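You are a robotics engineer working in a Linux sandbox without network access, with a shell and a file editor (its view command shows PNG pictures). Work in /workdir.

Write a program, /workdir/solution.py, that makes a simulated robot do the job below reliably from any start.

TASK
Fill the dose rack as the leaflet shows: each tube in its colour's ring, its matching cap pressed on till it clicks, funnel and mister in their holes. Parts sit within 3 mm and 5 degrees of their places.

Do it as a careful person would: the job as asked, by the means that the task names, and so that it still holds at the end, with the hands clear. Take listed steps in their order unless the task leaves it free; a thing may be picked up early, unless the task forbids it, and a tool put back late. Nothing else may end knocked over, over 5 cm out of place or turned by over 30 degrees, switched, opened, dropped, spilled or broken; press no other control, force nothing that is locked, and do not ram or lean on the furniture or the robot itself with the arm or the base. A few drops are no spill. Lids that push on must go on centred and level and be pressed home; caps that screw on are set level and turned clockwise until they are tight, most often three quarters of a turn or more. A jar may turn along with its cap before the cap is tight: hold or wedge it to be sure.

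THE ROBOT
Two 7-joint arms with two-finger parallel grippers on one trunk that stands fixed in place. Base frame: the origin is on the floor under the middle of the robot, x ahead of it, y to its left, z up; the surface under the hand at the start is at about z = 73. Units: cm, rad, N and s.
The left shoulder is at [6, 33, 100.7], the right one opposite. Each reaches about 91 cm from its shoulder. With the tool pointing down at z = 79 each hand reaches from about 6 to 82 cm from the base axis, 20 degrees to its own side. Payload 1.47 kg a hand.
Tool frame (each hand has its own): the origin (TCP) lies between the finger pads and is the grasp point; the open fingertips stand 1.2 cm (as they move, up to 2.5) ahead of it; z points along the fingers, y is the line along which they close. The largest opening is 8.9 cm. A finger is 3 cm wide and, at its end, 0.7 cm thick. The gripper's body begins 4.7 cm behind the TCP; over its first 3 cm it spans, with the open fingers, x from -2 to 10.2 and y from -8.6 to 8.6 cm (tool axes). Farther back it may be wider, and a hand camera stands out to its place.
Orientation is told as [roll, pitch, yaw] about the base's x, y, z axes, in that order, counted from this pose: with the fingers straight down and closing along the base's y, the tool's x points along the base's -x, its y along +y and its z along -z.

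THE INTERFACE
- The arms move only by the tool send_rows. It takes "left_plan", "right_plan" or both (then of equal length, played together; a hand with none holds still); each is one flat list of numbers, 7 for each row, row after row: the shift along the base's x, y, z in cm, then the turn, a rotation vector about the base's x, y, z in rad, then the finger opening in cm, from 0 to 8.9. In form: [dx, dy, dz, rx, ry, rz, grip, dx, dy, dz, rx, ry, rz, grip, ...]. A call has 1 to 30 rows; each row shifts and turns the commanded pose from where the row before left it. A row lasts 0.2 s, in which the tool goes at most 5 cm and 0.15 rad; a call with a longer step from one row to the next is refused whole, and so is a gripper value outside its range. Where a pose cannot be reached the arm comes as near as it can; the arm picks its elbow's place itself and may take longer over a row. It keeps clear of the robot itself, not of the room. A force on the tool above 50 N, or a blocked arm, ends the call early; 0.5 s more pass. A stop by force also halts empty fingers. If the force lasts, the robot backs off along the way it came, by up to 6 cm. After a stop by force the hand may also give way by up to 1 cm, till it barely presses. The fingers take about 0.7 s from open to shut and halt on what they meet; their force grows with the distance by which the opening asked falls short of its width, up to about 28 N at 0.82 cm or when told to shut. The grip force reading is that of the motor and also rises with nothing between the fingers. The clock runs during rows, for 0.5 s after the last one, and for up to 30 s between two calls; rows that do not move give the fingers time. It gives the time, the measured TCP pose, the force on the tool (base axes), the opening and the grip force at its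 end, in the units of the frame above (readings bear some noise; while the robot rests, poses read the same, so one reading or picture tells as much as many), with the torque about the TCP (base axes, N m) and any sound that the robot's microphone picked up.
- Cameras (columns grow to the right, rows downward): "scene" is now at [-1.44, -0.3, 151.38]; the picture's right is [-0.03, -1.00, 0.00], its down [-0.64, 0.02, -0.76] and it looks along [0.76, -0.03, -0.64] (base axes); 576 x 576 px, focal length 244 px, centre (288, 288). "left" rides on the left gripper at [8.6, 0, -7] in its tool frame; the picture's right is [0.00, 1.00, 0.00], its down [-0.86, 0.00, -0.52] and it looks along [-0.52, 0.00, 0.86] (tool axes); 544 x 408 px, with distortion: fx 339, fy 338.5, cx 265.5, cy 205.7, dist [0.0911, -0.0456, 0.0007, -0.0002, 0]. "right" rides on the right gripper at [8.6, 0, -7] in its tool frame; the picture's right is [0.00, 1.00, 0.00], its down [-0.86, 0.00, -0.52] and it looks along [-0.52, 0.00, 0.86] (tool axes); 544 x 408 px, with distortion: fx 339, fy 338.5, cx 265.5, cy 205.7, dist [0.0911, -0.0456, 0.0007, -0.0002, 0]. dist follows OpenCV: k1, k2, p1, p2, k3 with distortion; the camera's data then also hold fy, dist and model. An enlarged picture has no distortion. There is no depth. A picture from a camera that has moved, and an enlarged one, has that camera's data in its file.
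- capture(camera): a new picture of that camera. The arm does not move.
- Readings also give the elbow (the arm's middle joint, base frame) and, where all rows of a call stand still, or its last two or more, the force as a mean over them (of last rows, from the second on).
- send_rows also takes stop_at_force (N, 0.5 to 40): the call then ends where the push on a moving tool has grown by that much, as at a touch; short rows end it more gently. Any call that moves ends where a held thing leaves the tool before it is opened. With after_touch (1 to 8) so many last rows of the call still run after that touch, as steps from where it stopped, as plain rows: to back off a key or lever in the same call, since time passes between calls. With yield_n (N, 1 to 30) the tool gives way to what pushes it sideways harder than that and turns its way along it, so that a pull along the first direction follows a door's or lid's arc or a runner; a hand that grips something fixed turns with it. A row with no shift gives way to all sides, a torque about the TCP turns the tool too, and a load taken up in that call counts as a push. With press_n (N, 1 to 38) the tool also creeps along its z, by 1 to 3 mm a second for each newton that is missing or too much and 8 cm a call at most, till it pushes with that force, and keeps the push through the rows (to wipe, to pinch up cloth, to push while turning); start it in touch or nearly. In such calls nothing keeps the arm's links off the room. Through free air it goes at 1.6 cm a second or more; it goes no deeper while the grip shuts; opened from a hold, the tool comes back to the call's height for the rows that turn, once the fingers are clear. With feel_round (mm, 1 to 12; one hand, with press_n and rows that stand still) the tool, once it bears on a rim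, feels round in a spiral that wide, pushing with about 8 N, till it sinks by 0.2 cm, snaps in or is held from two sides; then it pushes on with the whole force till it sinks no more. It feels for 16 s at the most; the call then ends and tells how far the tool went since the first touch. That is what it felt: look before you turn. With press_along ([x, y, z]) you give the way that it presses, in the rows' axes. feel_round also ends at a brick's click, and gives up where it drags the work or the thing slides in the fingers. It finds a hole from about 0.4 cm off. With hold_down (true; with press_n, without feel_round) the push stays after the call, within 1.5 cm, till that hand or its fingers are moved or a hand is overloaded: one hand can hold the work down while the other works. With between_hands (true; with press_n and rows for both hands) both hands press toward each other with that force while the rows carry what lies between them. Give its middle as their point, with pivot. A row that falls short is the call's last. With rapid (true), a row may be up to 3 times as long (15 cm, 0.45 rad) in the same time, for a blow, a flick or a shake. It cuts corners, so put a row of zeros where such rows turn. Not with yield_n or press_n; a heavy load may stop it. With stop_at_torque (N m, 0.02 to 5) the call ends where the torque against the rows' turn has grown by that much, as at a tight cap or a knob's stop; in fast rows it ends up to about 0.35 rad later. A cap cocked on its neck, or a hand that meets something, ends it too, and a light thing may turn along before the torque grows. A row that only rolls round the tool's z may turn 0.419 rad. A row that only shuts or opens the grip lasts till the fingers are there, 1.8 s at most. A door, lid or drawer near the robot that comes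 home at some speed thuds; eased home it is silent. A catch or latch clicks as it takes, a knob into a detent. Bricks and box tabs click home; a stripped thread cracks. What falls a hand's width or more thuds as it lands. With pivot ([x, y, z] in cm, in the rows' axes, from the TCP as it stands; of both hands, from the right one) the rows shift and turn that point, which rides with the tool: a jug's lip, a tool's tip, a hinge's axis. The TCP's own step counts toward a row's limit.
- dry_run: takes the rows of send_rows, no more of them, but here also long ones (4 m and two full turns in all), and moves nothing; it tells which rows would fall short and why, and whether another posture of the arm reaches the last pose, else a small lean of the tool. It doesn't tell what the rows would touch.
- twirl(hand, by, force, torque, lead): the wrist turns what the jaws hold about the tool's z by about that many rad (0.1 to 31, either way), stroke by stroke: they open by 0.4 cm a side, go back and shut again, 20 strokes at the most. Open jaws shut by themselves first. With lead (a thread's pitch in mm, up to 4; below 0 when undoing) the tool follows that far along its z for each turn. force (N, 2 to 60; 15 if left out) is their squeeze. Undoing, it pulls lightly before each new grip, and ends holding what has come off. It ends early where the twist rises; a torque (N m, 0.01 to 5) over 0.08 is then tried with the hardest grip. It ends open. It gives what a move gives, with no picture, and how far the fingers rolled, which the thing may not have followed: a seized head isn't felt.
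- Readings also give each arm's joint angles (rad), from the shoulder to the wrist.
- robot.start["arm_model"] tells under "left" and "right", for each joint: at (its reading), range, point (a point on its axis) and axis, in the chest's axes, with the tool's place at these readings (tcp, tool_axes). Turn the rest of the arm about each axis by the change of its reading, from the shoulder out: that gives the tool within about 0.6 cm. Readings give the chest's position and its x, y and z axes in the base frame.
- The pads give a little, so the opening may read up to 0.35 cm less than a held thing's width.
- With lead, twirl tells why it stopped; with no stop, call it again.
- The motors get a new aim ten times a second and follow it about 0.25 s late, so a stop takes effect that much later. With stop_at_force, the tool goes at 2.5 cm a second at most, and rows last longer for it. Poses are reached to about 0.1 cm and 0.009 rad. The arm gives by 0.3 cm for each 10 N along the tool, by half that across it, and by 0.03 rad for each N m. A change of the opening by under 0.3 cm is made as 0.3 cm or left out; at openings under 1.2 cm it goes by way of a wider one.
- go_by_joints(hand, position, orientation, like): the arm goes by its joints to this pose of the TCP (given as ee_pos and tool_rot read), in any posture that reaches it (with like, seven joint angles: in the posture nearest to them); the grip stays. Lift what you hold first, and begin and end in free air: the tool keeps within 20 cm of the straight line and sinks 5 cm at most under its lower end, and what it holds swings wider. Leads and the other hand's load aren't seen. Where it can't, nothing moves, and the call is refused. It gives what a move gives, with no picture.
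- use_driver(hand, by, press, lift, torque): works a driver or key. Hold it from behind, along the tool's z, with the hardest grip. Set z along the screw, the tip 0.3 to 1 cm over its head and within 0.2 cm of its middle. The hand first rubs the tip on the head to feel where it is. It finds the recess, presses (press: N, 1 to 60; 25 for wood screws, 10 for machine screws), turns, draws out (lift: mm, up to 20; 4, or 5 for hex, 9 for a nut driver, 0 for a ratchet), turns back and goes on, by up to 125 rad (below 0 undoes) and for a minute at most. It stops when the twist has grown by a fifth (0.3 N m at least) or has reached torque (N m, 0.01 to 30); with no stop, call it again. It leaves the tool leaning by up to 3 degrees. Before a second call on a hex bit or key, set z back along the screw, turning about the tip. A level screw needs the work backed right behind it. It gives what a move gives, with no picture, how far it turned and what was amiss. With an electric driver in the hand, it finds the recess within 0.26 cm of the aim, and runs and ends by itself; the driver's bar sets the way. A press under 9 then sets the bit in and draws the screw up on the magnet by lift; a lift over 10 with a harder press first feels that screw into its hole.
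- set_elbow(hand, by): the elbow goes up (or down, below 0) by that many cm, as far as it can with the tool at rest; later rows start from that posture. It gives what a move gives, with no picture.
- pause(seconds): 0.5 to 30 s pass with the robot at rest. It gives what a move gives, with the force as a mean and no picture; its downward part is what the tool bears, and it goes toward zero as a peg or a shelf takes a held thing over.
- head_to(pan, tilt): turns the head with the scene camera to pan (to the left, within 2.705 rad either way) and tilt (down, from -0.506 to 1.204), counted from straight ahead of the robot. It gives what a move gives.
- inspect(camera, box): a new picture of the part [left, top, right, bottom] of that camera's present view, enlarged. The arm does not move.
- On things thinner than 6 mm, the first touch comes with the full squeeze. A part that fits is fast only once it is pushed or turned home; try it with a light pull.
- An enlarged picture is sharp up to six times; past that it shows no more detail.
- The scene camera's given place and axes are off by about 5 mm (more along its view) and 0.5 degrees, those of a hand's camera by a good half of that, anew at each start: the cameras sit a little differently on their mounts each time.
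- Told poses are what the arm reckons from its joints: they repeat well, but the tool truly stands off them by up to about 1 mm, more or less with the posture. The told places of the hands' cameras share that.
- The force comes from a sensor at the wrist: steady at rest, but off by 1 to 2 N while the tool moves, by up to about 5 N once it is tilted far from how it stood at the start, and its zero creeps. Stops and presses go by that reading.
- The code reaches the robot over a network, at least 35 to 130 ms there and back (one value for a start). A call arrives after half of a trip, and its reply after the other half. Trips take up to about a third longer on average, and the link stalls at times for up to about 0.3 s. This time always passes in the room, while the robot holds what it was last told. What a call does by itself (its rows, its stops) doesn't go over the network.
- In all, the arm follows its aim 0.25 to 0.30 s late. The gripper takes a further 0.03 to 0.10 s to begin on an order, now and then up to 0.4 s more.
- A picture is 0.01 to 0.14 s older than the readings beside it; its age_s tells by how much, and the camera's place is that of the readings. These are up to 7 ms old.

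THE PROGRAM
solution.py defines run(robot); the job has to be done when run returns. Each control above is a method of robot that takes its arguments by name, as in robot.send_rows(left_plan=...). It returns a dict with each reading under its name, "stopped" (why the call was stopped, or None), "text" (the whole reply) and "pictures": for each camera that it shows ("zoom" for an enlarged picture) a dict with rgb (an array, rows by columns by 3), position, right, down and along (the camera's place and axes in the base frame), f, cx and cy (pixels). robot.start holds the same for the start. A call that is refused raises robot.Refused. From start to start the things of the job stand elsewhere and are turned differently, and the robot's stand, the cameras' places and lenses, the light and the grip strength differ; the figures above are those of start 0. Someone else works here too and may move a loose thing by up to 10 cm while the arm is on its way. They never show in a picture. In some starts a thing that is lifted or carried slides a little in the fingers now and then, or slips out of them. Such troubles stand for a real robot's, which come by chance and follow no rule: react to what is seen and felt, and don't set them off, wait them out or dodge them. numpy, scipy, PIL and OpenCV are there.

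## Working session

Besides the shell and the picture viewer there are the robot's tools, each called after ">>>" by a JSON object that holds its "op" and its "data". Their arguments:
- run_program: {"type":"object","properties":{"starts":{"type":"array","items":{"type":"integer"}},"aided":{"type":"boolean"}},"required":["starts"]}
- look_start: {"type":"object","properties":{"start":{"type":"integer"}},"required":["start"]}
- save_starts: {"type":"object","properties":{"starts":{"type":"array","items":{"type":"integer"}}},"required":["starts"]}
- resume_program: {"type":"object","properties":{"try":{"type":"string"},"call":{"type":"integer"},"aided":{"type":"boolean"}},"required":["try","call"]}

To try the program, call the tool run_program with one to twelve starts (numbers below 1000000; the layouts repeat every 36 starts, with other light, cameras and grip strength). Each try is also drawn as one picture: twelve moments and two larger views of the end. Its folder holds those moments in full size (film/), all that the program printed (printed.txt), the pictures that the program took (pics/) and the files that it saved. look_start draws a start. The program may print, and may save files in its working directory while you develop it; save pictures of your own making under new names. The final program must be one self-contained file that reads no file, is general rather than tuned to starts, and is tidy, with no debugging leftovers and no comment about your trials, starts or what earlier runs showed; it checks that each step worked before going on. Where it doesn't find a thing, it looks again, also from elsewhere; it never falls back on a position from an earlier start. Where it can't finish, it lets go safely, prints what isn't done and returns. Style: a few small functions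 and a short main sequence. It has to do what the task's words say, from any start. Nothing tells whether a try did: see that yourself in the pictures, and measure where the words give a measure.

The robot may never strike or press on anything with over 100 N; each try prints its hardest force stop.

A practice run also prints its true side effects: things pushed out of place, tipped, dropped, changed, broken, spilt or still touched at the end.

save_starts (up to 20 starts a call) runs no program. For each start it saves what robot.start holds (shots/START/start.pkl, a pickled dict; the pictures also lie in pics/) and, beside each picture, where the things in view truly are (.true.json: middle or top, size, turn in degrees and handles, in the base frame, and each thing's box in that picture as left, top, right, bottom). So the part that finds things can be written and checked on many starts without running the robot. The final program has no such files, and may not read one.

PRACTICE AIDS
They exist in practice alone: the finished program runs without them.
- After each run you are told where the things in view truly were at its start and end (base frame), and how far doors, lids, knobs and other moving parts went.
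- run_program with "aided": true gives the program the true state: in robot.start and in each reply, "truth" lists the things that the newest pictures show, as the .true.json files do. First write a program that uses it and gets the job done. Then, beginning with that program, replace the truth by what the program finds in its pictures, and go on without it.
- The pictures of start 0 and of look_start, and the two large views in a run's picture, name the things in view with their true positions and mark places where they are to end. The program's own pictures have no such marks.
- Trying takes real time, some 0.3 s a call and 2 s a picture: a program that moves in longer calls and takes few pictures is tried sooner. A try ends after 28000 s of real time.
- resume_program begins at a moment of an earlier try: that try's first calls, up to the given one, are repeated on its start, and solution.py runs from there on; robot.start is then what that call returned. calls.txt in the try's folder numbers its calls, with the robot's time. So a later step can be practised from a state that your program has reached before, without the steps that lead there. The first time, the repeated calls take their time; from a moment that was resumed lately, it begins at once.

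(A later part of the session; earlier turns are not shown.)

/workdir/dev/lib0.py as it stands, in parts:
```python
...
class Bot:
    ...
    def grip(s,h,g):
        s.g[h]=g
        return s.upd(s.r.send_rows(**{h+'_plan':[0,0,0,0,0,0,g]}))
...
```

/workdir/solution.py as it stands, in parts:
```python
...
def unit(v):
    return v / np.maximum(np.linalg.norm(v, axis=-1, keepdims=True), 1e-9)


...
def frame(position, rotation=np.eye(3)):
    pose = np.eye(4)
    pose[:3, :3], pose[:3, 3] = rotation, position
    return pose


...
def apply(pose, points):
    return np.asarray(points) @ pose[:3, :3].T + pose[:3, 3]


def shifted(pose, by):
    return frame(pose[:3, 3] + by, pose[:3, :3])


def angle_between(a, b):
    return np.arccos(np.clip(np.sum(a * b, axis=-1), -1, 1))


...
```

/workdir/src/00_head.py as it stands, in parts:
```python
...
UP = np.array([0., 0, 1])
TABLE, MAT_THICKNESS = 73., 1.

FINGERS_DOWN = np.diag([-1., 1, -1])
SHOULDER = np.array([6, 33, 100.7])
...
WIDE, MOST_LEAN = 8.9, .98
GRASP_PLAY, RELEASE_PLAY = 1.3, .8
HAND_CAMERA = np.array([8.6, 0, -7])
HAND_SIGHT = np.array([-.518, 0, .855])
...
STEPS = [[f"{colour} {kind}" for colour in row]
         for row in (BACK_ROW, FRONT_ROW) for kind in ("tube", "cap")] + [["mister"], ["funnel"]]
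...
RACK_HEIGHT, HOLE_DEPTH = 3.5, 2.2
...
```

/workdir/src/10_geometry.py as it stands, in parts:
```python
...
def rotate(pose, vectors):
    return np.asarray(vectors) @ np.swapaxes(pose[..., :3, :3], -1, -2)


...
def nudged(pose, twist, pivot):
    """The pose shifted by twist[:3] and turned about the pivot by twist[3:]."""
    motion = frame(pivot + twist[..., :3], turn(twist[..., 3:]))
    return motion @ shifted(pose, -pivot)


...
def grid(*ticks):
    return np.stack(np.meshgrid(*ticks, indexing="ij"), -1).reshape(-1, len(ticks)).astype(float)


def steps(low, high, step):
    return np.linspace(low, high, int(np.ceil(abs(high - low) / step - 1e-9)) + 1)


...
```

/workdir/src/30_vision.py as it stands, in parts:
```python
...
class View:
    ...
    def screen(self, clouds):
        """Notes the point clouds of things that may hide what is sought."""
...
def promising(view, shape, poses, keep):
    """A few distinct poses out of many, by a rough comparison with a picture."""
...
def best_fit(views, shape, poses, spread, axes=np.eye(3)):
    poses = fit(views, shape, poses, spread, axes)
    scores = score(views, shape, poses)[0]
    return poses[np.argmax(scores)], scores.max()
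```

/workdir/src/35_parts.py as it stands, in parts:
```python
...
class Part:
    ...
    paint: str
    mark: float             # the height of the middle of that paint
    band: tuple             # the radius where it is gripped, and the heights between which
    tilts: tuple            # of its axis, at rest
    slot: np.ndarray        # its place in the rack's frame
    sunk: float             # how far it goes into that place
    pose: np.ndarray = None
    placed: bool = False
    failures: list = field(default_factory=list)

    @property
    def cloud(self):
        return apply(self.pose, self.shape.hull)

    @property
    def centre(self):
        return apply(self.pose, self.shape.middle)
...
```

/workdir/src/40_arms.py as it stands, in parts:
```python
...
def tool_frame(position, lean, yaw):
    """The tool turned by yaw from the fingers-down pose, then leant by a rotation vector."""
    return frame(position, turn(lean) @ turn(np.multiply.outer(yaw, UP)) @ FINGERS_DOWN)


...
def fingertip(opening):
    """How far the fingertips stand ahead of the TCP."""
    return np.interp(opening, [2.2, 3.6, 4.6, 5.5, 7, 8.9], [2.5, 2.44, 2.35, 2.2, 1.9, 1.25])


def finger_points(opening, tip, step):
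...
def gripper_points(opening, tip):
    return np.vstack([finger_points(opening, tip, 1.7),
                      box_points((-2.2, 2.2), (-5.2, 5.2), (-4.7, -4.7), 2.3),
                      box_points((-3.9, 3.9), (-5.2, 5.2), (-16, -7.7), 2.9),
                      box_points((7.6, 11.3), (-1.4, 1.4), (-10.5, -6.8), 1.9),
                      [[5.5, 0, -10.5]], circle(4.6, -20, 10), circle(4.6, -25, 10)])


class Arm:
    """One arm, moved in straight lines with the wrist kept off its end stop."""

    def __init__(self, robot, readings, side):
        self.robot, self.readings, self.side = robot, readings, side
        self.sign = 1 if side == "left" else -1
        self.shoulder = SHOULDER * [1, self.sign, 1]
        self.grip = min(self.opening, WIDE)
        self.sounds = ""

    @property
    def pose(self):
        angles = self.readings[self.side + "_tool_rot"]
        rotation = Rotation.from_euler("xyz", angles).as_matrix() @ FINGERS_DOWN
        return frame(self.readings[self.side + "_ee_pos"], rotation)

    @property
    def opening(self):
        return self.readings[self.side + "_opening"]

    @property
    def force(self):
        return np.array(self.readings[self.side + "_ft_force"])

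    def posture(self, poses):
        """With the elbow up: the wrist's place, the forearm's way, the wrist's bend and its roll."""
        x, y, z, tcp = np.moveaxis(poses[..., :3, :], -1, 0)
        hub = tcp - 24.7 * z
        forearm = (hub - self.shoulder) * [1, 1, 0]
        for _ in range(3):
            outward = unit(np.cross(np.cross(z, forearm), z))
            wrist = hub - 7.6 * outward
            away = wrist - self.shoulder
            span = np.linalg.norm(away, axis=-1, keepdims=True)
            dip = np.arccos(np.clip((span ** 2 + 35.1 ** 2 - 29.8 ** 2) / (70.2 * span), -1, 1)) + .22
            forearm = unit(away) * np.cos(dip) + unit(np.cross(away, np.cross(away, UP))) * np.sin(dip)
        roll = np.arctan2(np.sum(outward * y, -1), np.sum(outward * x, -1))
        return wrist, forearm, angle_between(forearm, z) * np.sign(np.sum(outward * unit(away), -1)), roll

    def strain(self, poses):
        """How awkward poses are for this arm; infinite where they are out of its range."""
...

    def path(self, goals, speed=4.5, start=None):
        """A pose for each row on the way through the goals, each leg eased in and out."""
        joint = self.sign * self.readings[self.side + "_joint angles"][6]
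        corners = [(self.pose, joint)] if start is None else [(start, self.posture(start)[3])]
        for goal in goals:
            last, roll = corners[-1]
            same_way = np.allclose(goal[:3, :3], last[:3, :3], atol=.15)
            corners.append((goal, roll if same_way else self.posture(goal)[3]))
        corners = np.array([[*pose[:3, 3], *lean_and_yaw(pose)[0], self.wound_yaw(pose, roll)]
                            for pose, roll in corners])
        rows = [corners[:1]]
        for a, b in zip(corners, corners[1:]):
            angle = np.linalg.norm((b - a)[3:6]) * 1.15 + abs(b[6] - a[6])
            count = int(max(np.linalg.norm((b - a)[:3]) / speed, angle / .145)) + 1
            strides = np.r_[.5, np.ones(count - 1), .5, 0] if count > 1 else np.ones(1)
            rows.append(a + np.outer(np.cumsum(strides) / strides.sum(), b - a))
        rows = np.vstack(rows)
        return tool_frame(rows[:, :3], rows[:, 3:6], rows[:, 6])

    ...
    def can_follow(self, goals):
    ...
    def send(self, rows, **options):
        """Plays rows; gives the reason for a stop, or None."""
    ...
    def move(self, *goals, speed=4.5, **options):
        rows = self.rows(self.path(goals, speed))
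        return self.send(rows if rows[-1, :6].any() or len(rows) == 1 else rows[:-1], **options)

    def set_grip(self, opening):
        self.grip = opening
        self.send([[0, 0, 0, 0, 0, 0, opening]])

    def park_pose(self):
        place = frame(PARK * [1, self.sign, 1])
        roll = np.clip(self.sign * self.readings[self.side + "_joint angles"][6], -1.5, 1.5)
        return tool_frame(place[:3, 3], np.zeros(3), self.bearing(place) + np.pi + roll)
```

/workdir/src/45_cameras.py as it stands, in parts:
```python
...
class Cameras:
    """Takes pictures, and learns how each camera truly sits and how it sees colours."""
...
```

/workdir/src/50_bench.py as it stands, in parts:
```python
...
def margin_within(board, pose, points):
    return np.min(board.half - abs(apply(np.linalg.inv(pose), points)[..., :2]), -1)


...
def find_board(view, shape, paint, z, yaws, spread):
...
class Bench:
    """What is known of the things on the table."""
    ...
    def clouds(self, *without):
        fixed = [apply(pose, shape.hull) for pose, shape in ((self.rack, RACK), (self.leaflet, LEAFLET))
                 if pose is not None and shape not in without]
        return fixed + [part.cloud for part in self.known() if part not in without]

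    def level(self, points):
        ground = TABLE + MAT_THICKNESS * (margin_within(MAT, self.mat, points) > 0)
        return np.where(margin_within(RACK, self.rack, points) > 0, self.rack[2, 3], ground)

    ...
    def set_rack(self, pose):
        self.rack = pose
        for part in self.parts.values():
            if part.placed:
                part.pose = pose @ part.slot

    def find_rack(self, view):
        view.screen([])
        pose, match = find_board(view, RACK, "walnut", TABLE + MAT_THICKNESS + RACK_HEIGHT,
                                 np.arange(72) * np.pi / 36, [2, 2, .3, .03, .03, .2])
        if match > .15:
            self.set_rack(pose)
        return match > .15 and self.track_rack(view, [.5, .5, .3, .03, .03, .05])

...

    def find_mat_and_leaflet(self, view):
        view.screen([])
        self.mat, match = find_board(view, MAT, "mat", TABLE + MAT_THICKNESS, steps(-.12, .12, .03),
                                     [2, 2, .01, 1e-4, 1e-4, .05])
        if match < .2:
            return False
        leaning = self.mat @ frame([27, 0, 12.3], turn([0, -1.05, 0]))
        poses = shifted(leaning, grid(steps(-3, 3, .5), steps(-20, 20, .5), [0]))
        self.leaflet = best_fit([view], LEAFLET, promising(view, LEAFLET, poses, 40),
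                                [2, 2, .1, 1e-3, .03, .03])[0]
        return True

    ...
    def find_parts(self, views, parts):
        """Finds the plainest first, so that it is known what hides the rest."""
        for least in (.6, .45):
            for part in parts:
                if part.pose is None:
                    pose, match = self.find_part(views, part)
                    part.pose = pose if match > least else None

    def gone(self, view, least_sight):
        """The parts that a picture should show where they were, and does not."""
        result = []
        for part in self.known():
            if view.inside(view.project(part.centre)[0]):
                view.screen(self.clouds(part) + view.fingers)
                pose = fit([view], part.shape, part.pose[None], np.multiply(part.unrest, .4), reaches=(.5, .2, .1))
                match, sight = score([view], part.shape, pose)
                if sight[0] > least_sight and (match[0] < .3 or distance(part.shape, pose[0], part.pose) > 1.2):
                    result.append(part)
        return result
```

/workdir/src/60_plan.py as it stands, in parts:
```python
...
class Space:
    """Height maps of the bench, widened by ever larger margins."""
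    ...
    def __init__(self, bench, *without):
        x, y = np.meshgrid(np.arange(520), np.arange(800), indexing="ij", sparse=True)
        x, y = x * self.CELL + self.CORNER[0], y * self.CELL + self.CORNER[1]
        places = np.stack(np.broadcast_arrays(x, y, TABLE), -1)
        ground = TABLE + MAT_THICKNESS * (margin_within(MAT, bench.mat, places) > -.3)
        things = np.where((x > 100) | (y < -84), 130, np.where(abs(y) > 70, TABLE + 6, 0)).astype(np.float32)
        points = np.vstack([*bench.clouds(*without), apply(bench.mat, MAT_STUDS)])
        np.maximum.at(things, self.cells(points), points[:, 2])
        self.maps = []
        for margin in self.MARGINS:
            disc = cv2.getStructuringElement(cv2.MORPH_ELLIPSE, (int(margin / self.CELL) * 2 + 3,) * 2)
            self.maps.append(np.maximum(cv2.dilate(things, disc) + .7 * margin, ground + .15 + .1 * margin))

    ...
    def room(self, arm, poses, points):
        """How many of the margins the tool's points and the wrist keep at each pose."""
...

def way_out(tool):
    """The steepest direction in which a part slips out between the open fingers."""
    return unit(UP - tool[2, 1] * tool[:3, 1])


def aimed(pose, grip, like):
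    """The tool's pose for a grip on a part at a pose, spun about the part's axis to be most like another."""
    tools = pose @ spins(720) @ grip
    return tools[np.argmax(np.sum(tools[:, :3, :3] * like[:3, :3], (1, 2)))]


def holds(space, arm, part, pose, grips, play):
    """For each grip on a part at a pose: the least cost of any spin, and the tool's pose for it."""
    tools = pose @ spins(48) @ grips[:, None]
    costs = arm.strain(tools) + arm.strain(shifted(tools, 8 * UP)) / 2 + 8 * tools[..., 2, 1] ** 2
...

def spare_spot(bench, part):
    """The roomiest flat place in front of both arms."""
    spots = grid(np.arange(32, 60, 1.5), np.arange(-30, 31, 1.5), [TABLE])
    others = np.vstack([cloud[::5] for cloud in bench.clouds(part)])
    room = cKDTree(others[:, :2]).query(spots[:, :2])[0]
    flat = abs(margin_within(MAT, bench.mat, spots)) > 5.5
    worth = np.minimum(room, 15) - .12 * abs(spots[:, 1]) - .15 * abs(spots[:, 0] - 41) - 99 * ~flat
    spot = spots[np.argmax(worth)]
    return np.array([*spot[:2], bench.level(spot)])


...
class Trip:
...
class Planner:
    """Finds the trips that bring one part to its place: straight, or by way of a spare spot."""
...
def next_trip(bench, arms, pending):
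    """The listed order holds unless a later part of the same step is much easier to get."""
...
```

View /workdir/mine/m.png

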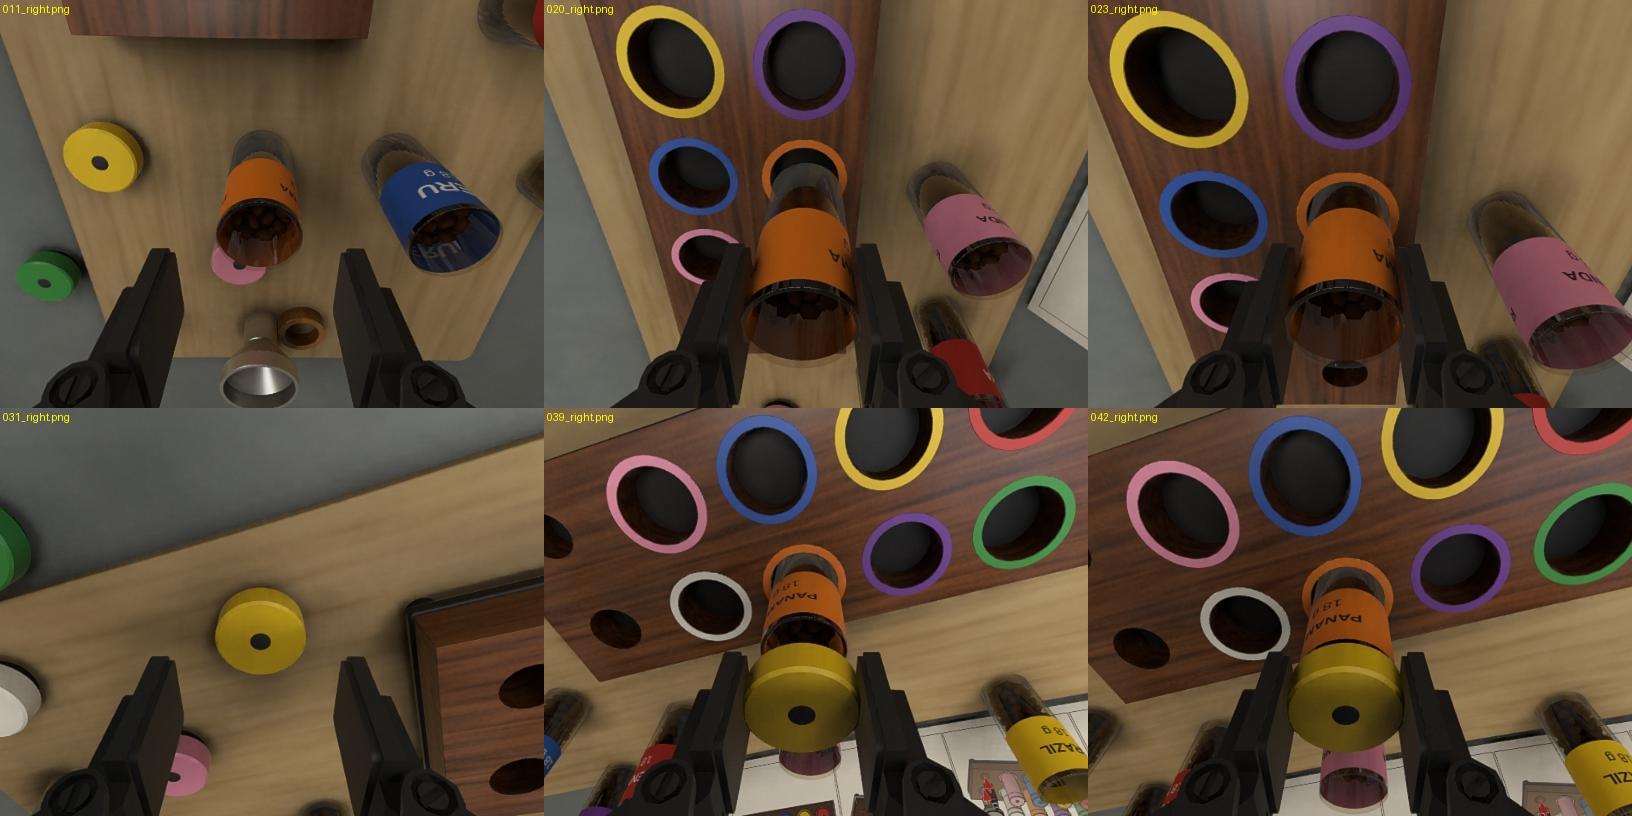

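```bash
cd /workdir && python - <<'EOF'
import re
p='src/00_head.py'; s=open(p).read()
s=s.replace("TABLE, MAT_THICKNESS = 73., 1.\n","TABLE, MAT_THICKNESS = 73., 1.\nOVER_LOOSE, OVER_ALL = 83.5, 87.\n")
open(p,'w').write(s)

p='src/40_arms.py'; s=open(p).read()
s=s.replace('''class Arm:
    """One arm''','''def way_out(tool):
    """The steepest direction in which a part slips out between the open fingers."""
    return unit(UP - tool[..., 2, 1:2] * tool[..., :3, 1])


def raised(tools, points, level):
    """Tool poses drawn up, where need be, till none of the tool's points is below a level."""
    way = way_out(tools)
    short = np.maximum(level - apply(tools, points)[..., 2].min(-1), 0)
    return shifted(tools, way * (short / way[..., 2])[..., None])


class Arm:
    """One arm''')
s=s.replace('''        self.sounds = ""

    @property
    def pose''','''        self.load, self.sounds = np.empty((0, 3)), ""

    @property
    def pose''')
s=s.replace('''    def posture(self''','''    @property
    def points(self):
        """The gripper and its load, in the tool's frame."""
        width = max(self.opening, self.grip)
        return np.vstack([gripper_points(width, fingertip(min(width, self.grip or width))), self.load])

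    def posture(self''')
s=s.replace("speed=4.5","speed=4")
s=s.replace('''    def move(self, *goals, speed=4, **options):
        rows = self.rows(self.path(goals, speed))
        return self.send(rows if rows[-1, :6].any() or len(rows) == 1 else rows[:-1], **options)
''','''    def move(self, *goals, speed=4, **options):
        return self.send(self.rows(self.path(goals, speed)), **options)
''')
s=s.replace('''            count = int(max(np.linalg.norm((b - a)[:3]) / speed, angle / .145)) + 1
            strides = np.r_[.5, np.ones(count - 1), .5, 0] if count > 1 else np.ones(1)
''','''            count = int(max(np.linalg.norm((b - a)[:3]) / speed, angle / .145) + .999)
            strides = np.r_[.5, np.ones(count - 1), .5, 0] if count > 1 else np.ones(count)
''')
open(p,'w').write(s)

p='src/60_plan.py'; s=open(p).read()
s=s.replace('''def way_out(tool):
    """The steepest direction in which a part slips out between the open fingers."""
    return unit(UP - tool[2, 1] * tool[:3, 1])


''','')
s=s.replace('''def spare_spot(''','''def viewpoints(space, arm, target, distance, count):
    """Tool poses that aim the hand's camera down at a point, from different sides."""
    leans = grid(steps(-.6, .6, .2), steps(-.6, .6, .2), [0])
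    tools = tool_frame(np.zeros(3), leans[:, None], np.arange(24) * np.pi / 12).reshape(-1, 4, 4)
    tools = shifted(tools, target - rotate(tools, [HAND_CAMERA + distance * HAND_SIGHT])[:, 0])
    sights = rotate(tools, [HAND_SIGHT])[:, 0]
    costs = 3 * arm.strain(tools) + 3 * angle_between(sights, -UP) ** 2
    points = gripper_points(WIDE, fingertip(WIDE))
    costs[(space.room(arm, tools, points) < 3) | (apply(tools, points)[..., 2].min(1) < OVER_ALL)] = np.inf
    for _ in range(count):
        best = np.argmin(costs)
        if costs[best] < np.inf:
            yield tools[best]
        costs += (2 * np.exp(-(angle_between(sights, sights[best]) / .5) ** 2)
                  + 2 * np.exp(-(angle_between(tools[:, :3, 1], tools[best, :3, 1]) / 1.2) ** 2))


def spare_spot(''')
s=s.replace('''        ground = TABLE + MAT_THICKNESS * (margin_within(MAT, bench.mat, places) > -.3)''','''        ground = TABLE + MAT_THICKNESS * (margin_within(MAT, bench.mat, places) > -.3)''')
open(p,'w').write(s)
EOF
cat > src/70_cell.py <<'EOF'
# ---------------------------------------------------------------- getting about and looking

class Cell:
    """The robot at its bench: it gets about, and keeps what is known of the bench up to date."""

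    def __init__(self, robot):
        self.robot, self.readings = robot, dict(robot.start)
        self.arms = [Arm(robot, self.readings, side) for side in ("left", "right")]
        self.cameras, self.bench, self.scene = Cameras(robot), Bench(), None

    def travel(self, arm, goal):
        """Goes up, across over whatever may stand on the table, and down; False if stopped."""
        points = arm.points
        start, end = raised(np.array([arm.pose, goal]), points, OVER_ALL)
        for limit in (99, 72, 66, 60):
            inner = [shifted(pose, [min(limit - pose[0, 3], 0), 0, 0]) for pose in (start, end)]
            across = raised(arm.path([*inner, end], start=start), points, OVER_ALL)
            if self.bench.leaflet is None or self.bench.clear_of_leaflet(apply(across, points)):
                break
        path = np.concatenate([arm.path([start]), across[1:], arm.path([goal], start=end)[1:]])
        return len(path) < 2 or not arm.send(arm.rows(path))

    def park(self):
        for arm in self.arms:
            if np.linalg.norm(arm.pose[:3, 3] - arm.park_pose()[:3, 3]) > 2:
                self.travel(arm, arm.park_pose())

    def look(self, arm):
        view = self.cameras.look(arm.side, self.scene)
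        view.fingers = [apply(arm.pose, finger_points(arm.opening, fingertip(arm.opening), .25))]
        return view

    def look_round(self, arm, target, distance, count):
        views = []
        arm.grip = WIDE
        for pose in viewpoints(Space(self.bench), arm, target, distance, count):
            if arm.can_follow([pose]) and self.travel(arm, pose):
                views.append(self.look(arm))
        return views

    def overview(self, count):
        """Views of the whole work area, each half from the hand on its side."""
        views = []
        for arm in self.arms:
            views += self.look_round(arm, np.array([self.bench.mat[0, 3] + 3, 24 * arm.sign, TABLE]), 42, count)
            self.park()
        return views

    def find_furnishings(self):
        """Finds the rack, the mat and the leaflet; the head turns a little for each new try."""
        for pan in (0, .15, -.15):
            self.readings.update(self.robot.head_to(pan=pan, tilt=.87))
            self.scene = self.cameras.look("scene")
            if self.bench.find_rack(self.scene) and self.bench.find_mat_and_leaflet(self.scene):
                return True
        return False

    def calibrate(self):
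        """Shows the rack to all cameras till they agree on where it is."""
        for _ in range(3):
            self.park()
            if not self.find_furnishings():
                return False
            views = []
            for arm in self.arms:
                views += self.look_round(arm, self.bench.rack[:3, 3], 26, 3)
                self.park()
            views.append(self.scene)
            rack, misfit = self.cameras.calibrate(views, [self.bench.rack_in(view, 1)[0] for view in views])
            if misfit < .7:
                self.bench.set_rack(rack)
                return self.bench.find_mat_and_leaflet(self.scene)
            self.cameras.mounts = dict.fromkeys(self.cameras.mounts, np.eye(4))
        return False

    def survey(self):
        """Checks that everything is still where it was, and seeks what is not."""
        bench = self.bench
        self.park()
        self.scene = self.cameras.look("scene")
        if not (bench.track_rack(self.scene) or bench.find_rack(self.scene)):
            return False
        bench.forget(bench.gone(self.scene, .6))
        for count in (1, 3):
            sought = [part for part in bench.parts.values() if part.pose is None and part.searches < 2]
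            if sought:
                bench.find_parts([self.scene, *self.overview(count)], sought)
        return True


EOF
cat > src/80_trips.py <<'EOF'
# ---------------------------------------------------------------- handling

def holding(trip):
    return trip.arm.grip == 0 and abs(trip.arm.opening - 2 * trip.part.band[0]) < .4


def set_held(trip, pose):
    """Notes that the part in the hand is at this pose."""
    trip.grip = np.linalg.inv(pose) @ trip.arm.pose
    trip.arm.load = apply(np.linalg.inv(trip.grip), trip.part.shape.hull[::7])


def held_pose(trip):
    return trip.arm.pose @ np.linalg.inv(trip.grip)


def let_go(trip, play):
    trip.arm.set_grip(max(trip.arm.opening, 2 * trip.part.band[0]) + play)
    trip.arm.load = np.empty((0, 3))


def fetch(cell, trip):
    """Looks at the part from close by, and grips it if all is as planned."""
    arm, part, bench = trip.arm, trip.part, cell.bench
    arm.grip = 2 * part.band[0] + GRASP_PLAY
    if not cell.travel(arm, raised(trip.take @ frame([0, 0, -4]), arm.points, OVER_LOOSE)):
        return False
    if not bench.confirm(cell.look(arm), part):
        return False
    take = aimed(part.pose, trip.grip, trip.take)
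    if not Space(bench, part).room(arm, take[None], gripper_points(arm.grip - .3, fingertip(arm.grip)))[0]:
        return False
    arm.move(raised(take, arm.points, OVER_LOOSE), raised(take, arm.points, part.cloud[:, 2].max() + .8))
    if arm.move(take, speed=.5, stop_at_force=5):
        return False
    arm.set_grip(0)
    if not holding(trip):
        let_go(trip, GRASP_PLAY)
        return False
    across = arm.pose[:3, 1]
    set_held(trip, shifted(part.pose, across * ((arm.pose[:3, 3] - part.centre) @ across)))
    return True


def measure_grip(view, trip):
    """Sees how the part sits in the fingers now; False if it is not made out."""
    shape, tool, pose = trip.part.shape, trip.arm.pose, held_pose(trip)
    axes = tool[:3, :3]
    view.screen(view.fingers)
    steady, match = best_fit([view], shape, pose[None], [.3, .2, .15, .005, .005, .005], axes)
    slides = grid(steps(-1, 1, .5), [0], steps(-1, 2, .5), [0], steps(-.45, .45, .15), [0])
    poses = nudged(pose, slides @ np.kron(np.eye(2), axes.T), apply(tool, 1.5 * UP))
    slid, better = best_fit([view], shape, promising(view, shape, poses, 12), [.5, .2, .5, .01, .1, .01], axes)
    if max(match, better) > .3:
        set_held(trip, slid if better > 1.1 * match else steady)
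    return max(match, better) > .3


def sight_seat(cell, trip):
    """Measures the held part and its place in one picture; gives that place, or None."""
    bench, part, view = cell.bench, trip.part, cell.look(trip.arm)
    if not measure_grip(view, trip):
        return None
    part.pose = held_pose(trip)
    rack, match = bench.rack_in(view, .3)
    if match < .4:
        return None
    bench.set_rack(rack)
    if not part.name.endswith("cap"):
        return rack @ part.slot
    tube = bench.parts[part.name.replace("cap", "tube")]
    view.screen(bench.clouds(tube) + view.fingers)
    pose = fit([view], tube.shape, tube.pose[None], [.06, .06, .01, .004, .004, .004], reaches=(.3, .15, .08))[0]
    return pose @ np.linalg.inv(tube.slot) @ part.slot


def gap(trip, seat):
    """How far the held part still is from its seat, along the way in."""
    return (held_pose(trip)[:3, 3] - seat[:3, 3]) @ seat[:3, 2]


def over(trip, seat, height):
    """The tool's pose that holds the part so far out of its seat."""
    return aimed(seat @ frame(height * UP), trip.grip, trip.arm.pose)


def press(arm, way, force, **options):
    arm.send(np.tile([0, 0, 0, 0, 0, 0, arm.grip], (8, 1)), press_n=force, press_along=list(way), **options)


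def insert(cell, trip, seat):
    """Brings the held part down into its seat; True if it got there."""
    arm, part = trip.arm, trip.part
    if arm.move(over(trip, seat, part.sunk + 2)) or arm.move(over(trip, seat, part.sunk + .6), speed=.5, stop_at_force=4):
        return False
    seat = sight_seat(cell, trip)
    if seat is None:
        return False
    for _ in range(3):
        aim = over(trip, seat, part.sunk + .4)
        if np.linalg.norm((aim - arm.pose)[:2, 3]) > .03:
            arm.move(aim)
    arm.move(over(trip, seat, -.4), speed=.3, stop_at_force=4)
    if holding(trip) and gap(trip, seat) > .45:
        press(arm, -seat[:3, 2], 8, feel_round=4)
    if not holding(trip) or abs(gap(trip, seat)) > .45:
        return False
    if not part.name.endswith("cap"):
        return True
    for force in (15, 25, 37):
        if "snap" not in arm.sounds:
            press(arm, -seat[:3, 2], force)
    return "snap" in arm.sounds


def set_down(cell, trip):
    """Sets the held part on the table, as gently as a touch."""
    arm = trip.arm
    cell.travel(arm, raised(trip.leave, arm.points, OVER_ALL))
    if holding(trip):
        measure_grip(cell.look(arm), trip)
        leave = aimed(trip.stop, trip.grip, trip.leave)
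        arm.move(shifted(leave, 1.5 * UP))
        arm.move(shifted(leave, -.6 * UP), speed=.3, stop_at_force=3)
    trip.part.pose = held_pose(trip) if holding(trip) else None
    let_go(trip, GRASP_PLAY)


def deliver(cell, trip):
    """Takes the held part to its place, planning anew if it slid or the rack was moved."""
    arm, part, bench = trip.arm, trip.part, cell.bench
    origin = Trip(0, arm, part, trip.grip, trip.take, trip.take, part.pose)
    for _ in range(4):
        if trip.stop is not None:
            break
        cell.travel(arm, raised(trip.leave, arm.points, OVER_ALL))
        seat = sight_seat(cell, trip) if holding(trip) else None
        if seat is not None and np.linalg.norm((over(trip, seat, 0) - trip.leave)[:3, 3]) < 1.2:
            if insert(cell, trip, seat):
                part.placed, part.pose = True, bench.rack @ part.slot
                return let_go(trip, RELEASE_PLAY)
        if not holding(trip):
            part.pose = None
            return let_go(trip, GRASP_PLAY)
        origin.grip = trip.grip
        if seat is None:
            cell.park()
            bench.track_rack(view := cell.cameras.look("scene")) or bench.find_rack(view)
        trip = Planner(bench, cell.arms, part).best(arm, trip.grip) or origin
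    return set_down(cell, origin if trip.stop is None else trip)


def run(robot):
    cell = Cell(robot)
    bench = cell.bench
    if cell.calibrate():
        while cell.survey() and (pending := bench.pending()):
            trip = next_trip(bench, cell.arms, pending)
            if trip is None:
                for part in pending:
                    part.trips += 4
                continue
            trip.part.trips += 1
            if fetch(cell, trip):
                deliver(cell, trip)
            else:
                trip.part.failures.append(trip.take)
    cell.park()
    left = [part.name for part in bench.parts.values() if not part.placed]
    print("Not done: " + ", ".join(left) if left else "The rack is filled.")
EOF
python - <<'EOF'
p='/workdir/src/35_parts.py'; s=open(p).read()
s=s.replace("    failures: list","    trips: int = 0\n    searches: int = 0\n    failures: list")
open(p,'w').write(s)
p='/workdir/src/50_bench.py'; s=open(p).read()
a=s.index("    def find_rack(self"); b=s.index("    def find_mat_and_leaflet")
s=s[:a]+'''    def clear_of_leaflet(self, points):
        along, across, ahead = np.moveaxis(apply(np.linalg.inv(self.leaflet), points), -1, 0)
        return ((abs(across) > LEAFLET.half[1] + 3) | (along > LEAFLET.half[0] + 3) | (ahead > 2)).all()

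    def pending(self):
        """What can still be done of the leaflet's first unfinished step."""
        for step in STEPS:
            parts = [self.parts[name] for name in step
                     if "cap" not in name or self.parts[name.replace("cap", "tube")].placed]
            parts = [part for part in parts if part.pose is not None and not part.placed and part.trips < 12]
            if parts:
                return parts
        return []

    def forget(self, parts):
        for part in parts:
            part.pose, part.placed, part.searches = None, False, 0

    def rack_in(self, view, doubt):
        """The rack's pose by one picture, within about so many cm of where it was, and how well it fits."""
        view.screen(self.clouds(RACK) + view.fingers)
        poses = shifted(self.rack, doubt * grid([-1, 0, 1], [-1, 0, 1], [0]))
        return best_fit([view], RACK, poses, doubt * np.array([1, 1, .5, .02, .02, .05]))

    def find_rack(self, view):
        view.screen([])
        pose, match = find_board(view, RACK, "walnut", TABLE + MAT_THICKNESS + RACK_HEIGHT,
                                 np.arange(72) * np.pi / 36, [2, 2, .3, .03, .03, .2])
        if match > .15:
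            self.set_rack(pose)
        return match > .15 and self.track_rack(view)

    def track_rack(self, view):
        pose, match = self.rack_in(view, .5)
        if match > .4 and np.linalg.norm(apply(pose, RACK.hull) - apply(self.rack, RACK.hull), axis=1).max() > .4:
            self.set_rack(pose)
        return match > .4

'''+s[b:]
s=s.replace('''                    part.pose = pose if match > least else None
''','''                    part.pose = pose if match > least else None
        for part in parts:
            part.searches += part.pose is None
''')
s=s.replace('''    def gone(self''','''    def confirm(self, view, part):
        """Measures a part by a close view; False if it or something near it is not where it was."""
        view.screen(self.clouds(part) + view.fingers)
        poses = shifted(part.pose, grid([-.7, 0, .7], [-.7, 0, .7], [0]))
        pose, match = best_fit([view], part.shape, poses, part.unrest)
        if match > .35:
            part.pose = pose
        gone = self.gone(view, .6) if match > .35 else [part]
        self.forget(gone)
        return not gone

    def gone(self''')
open(p,'w').write(s)
EOF
cat > dev/tail.py <<'EOF'


# ======== development logging (not in the final program)
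import pickle as _pk, time as _tm, traceback as _tb
np.set_printoptions(precision=2, suppress=True, linewidth=200)
_LOG = []; _ST = {'n': 0, 't0': _tm.time(), 'time': 0, 'out': []}
def _say(*a):
    line = f"[{_ST['n']} t{_ST['time']:.0f} r{_tm.time()-_ST['t0']:.0f}] " + ' '.join(str(x) for x in a)
    _ST['out'].append(line)
    if _ST.get('echo'): print(line, flush=True)
def _pp(P):
    if P is None: return 'None'
    z = P[:3, 2]; return f"{P[:3,3]} tilt{np.degrees(np.arccos(np.clip(z[2],-1,1))):.1f} az{np.degrees(np.arctan2(z[1],z[0])):.0f}"
class _Rec:
    def __init__(s, r):
        s.r = r; s.start = r.start; s.Refused = r.Refused
    def __getattr__(s, name):
        def call(**kw):
            _ST['n'] += 1
            try: rep = getattr(s.r, name)(**kw)
            except s.Refused as e:
                _LOG.append((name, kw, str(e))); _say('REFUSED', name, e); raise
            keep = dict(rep)
            if keep.get('pictures'): keep['pictures'] = {k: {**v, 'rgb': None} for k, v in keep['pictures'].items()}
            _LOG.append((name, kw, keep)); _ST['time'] = rep.get('time', _ST['time'])
            if 'truth' in rep: _ST['truth'] = rep['truth']
            if name == 'dry_run' and 'fall short' in rep['text'] or name == 'dry_run' and _ST.setdefault('dry', 0) < 2: _ST['dry'] = _ST.get('dry', 0) + 1; _say('   dry', rep['text'][:260].replace('\n', ' | '))
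            if name == 'send_rows':
                h = 'left' if 'left_plan' in kw else 'right'; o = {k: v for k, v in kw.items() if 'plan' not in k and k != 'press_along'}
                extra = [l[:150] for l in rep['text'].splitlines() if not l.startswith(('time', 'left_', 'right_', 'chest', 'head ', 'truth')) and 'as much as was asked' not in l]
                if o or rep['stopped'] or extra: _say('   send', h[0], o, 'STOP' if rep['stopped'] else '', rep[h + '_ee_pos'], 'F', rep[h + '_ft_force'], 'o', rep[h + '_opening'], extra)
            return rep
        return call
def _wrap(owner, name, after):
    f = owner[name] if isinstance(owner, dict) else getattr(owner, name)
    def g(*a, **k):
        r = f(*a, **k); after(r, *a, **k); return r
    if isinstance(owner, dict): owner[name] = g
    else: setattr(owner, name, g)
_G = globals(); _FITS = []
_wrap(_G, 'best_fit', lambda r, *a, **k: _FITS.append(r))
_wrap(Cameras, 'calibrate', lambda r, s, *a: _say('calibrated', _pp(r[0]), 'misfit', round(r[1], 2), {k: (m[:3, 3], 1000 * Rotation.from_matrix(m[:3, :3]).as_rotvec()) for k, m in s.mounts.items()}))
_wrap(Bench, 'find_mat_and_leaflet', lambda r, s, v: _say('mat', r, _pp(s.mat), 'leaflet', _pp(s.leaflet), 'rack', _pp(s.rack)))
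_wrap(Bench, 'find_part', lambda r, s, v, p: _say('  find', p.name, len(v), _pp(r[0]), round(r[1], 2)))
_wrap(Bench, 'rack_in', lambda r, s, v, d: _say('  rack', v.camera[0], _pp(r[0]), round(r[1], 2)))
_wrap(Bench, 'gone', lambda r, s, v, d: r and _say('  GONE', v.camera, [p.name for p in r]))
_wrap(Bench, 'confirm', lambda r, s, v, p: _say('  confirm', r, _pp(_FITS[-1][0]), round(_FITS[-1][1], 2)))
_wrap(_G, 'next_trip', lambda t, b, a, pend: _say('TRIP', [p.name for p in pend] if t is None else f"{t.part.name} {t.arm.side} c{t.cost:.1f} beta{np.degrees(np.arctan2(-t.grip[0,2],-t.grip[2,2])):.0f} grip{t.grip[:3,3]} from {_pp(t.part.pose)} stop {_pp(t.stop)}"))
_wrap(_G, 'fetch', lambda r, c, t: _say('  fetch', r, t.arm.opening, _pp(np.linalg.inv(t.grip))))
_wrap(_G, 'measure_grip', lambda r, v, t: _say('  grip', r, *[f"{_pp(np.linalg.inv(t.arm.pose) @ f[0])} {f[1]:.2f} |" for f in _FITS[-2:]]))
_wrap(_G, 'sight_seat', lambda r, c, t: _say('  seat', _pp(r), 'held', _pp(held_pose(t))))
_wrap(_G, 'insert', lambda r, c, t, s: _say('  INSERT', r, 'gap', round(gap(t, s), 2), _pp(held_pose(t))))
_wrap(_G, 'set_down', lambda r, c, t: _say('  set down', _pp(t.part.pose)))
_run = run
def run(robot):
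    try: _run(_Rec(robot))
    except BaseException: _say(_tb.format_exc()); print(_tb.format_exc()[-900:])
    finally:
        if not _ST.get('echo'):
            open('log.txt', 'w').write('\n'.join(_ST['out']) + '\n')
            st = dict(robot.start); _pk.dump((st, _LOG), open('replies.pkl', 'wb'))
EOF
cat > dev/build.sh <<'EOF'
#!/bin/sh
# dev/build.sh [final] : concatenates src into solution.py
cd /workdir; cat src/*.py > solution.py; [ "$1" = final ] || cat ${TAIL:-dev/tail.py} >> solution.py
python -c "import ast;ast.parse(open('/workdir/solution.py').read())" && wc -l solution.py
EOF
chmod +x dev/build.sh; dev/build.sh; python -m pyflakes solution.py 2>&1 | head; df -h /workdir | tail -1; cat runs/006_start0/calls.txt | head -5 | cut -c1-200
```

```text
1463 solution.py
python3.13: No module named pyflakes
/dev/vda        252G  1.9G   80G   3% /
1 3.0 s send_rows
2 3.9 s send_rows
3 4.7 s send_rows
4 5.6 s send_rows
5 6.4 s send_rows
```

>>> {"op": "run_program", "data": {"starts": [0]}}

```text
start 0: the program ran to its end; ended at 2708 s after 1615 calls; force stops 0; side effects: none; picture: runs/009_start0/film.png
truly, at the start (base frame, cm): walnut dose rack middle [61.5, -7.5, 75.7], turned -90.0 degrees; red dose tube middle [75.4, -21.3, 78.2], turned -72.0 degrees; yellow dose tube middle [79.8, 4.7, 78.2], turned 69.0 degrees; blue dose tube middle [71.2, -29.6, 78.2], turned -8.0 degrees; pink dose tube middle [73.1, -9.5, 78.2], turned 144.0 degrees; green dose tube middle [70.5, 37.7, 77.2], turned 19.0 degrees; purple dose tube middle [80.8, -30.4, 78.2], turned 17.0 degrees; orange dose tube middle [63.2, -29.4, 78.2], turned 104.0 degrees; white dose tube middle [67.9, 17.5, 78.2], turned 9.0 degrees; bean funnel middle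 [63.1, -44.7, 76.8], turned -113.0 degrees; bean mister middle [77.2, 22.3, 77.8], turned -73.0 degrees; red tube cap middle [50.5, 6.8, 75.0], turned -96.0 degrees; yellow tube cap middle [54.2, -29.0, 75.0], turned -90.0 degrees; blue tube cap middle [48.4, 21.9, 74.1], turned 37.0 degrees; pink tube cap middle [61.7, -36.5, 75.0], turned -90.0 degrees; green tube cap middle [47.4, -39.1, 74.0], turned 97.0 degrees
truly, at the end (base frame, cm): walnut dose rack middle [61.5, -7.5, 75.7], turned -90.0 degrees; red dose tube middle [39.8, -18.0, 77.2], turned 178.0 degrees; yellow dose tube middle [58.6, -1.6, 79.5], turned 94.0 degrees; blue dose tube middle [71.2, -29.6, 78.2], turned -8.0 degrees; pink dose tube middle [73.1, -9.5, 78.2], turned 143.0 degrees; green dose tube middle [34.8, 0.2, 74.8], turned 119.0 degrees; purple dose tube middle [64.6, -1.7, 79.5], turned -82.0 degrees; orange dose tube middle [64.5, -7.3, 79.5], turned 127.0 degrees; white dose tube middle [67.9, 17.5, 78.2], turned 9.0 degrees; bean funnel middle [58.4, -40.6, 76.1], turned -71.0 degrees; bean mister middle [58.3, -19.0, 79.1], turned -112.0 degrees; red tube cap middle [50.5, 6.8, 75.0], turned -96.0 degrees; yellow tube cap middle [58.6, -1.6, 84.0], turned 30.0 degrees; blue tube cap middle [48.4, 21.9, 74.1], turned 37.0 degrees; pink tube cap middle [61.7, -36.4, 75.0], turned -90.0 degrees; green tube cap middle [47.4, -39.1, 74.0], turned 97.0 degrees
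Not done: white tube, white cap, green tube, green cap, pink tube, pink cap, blue tube, blue cap, red tube, red cap, funnel
```

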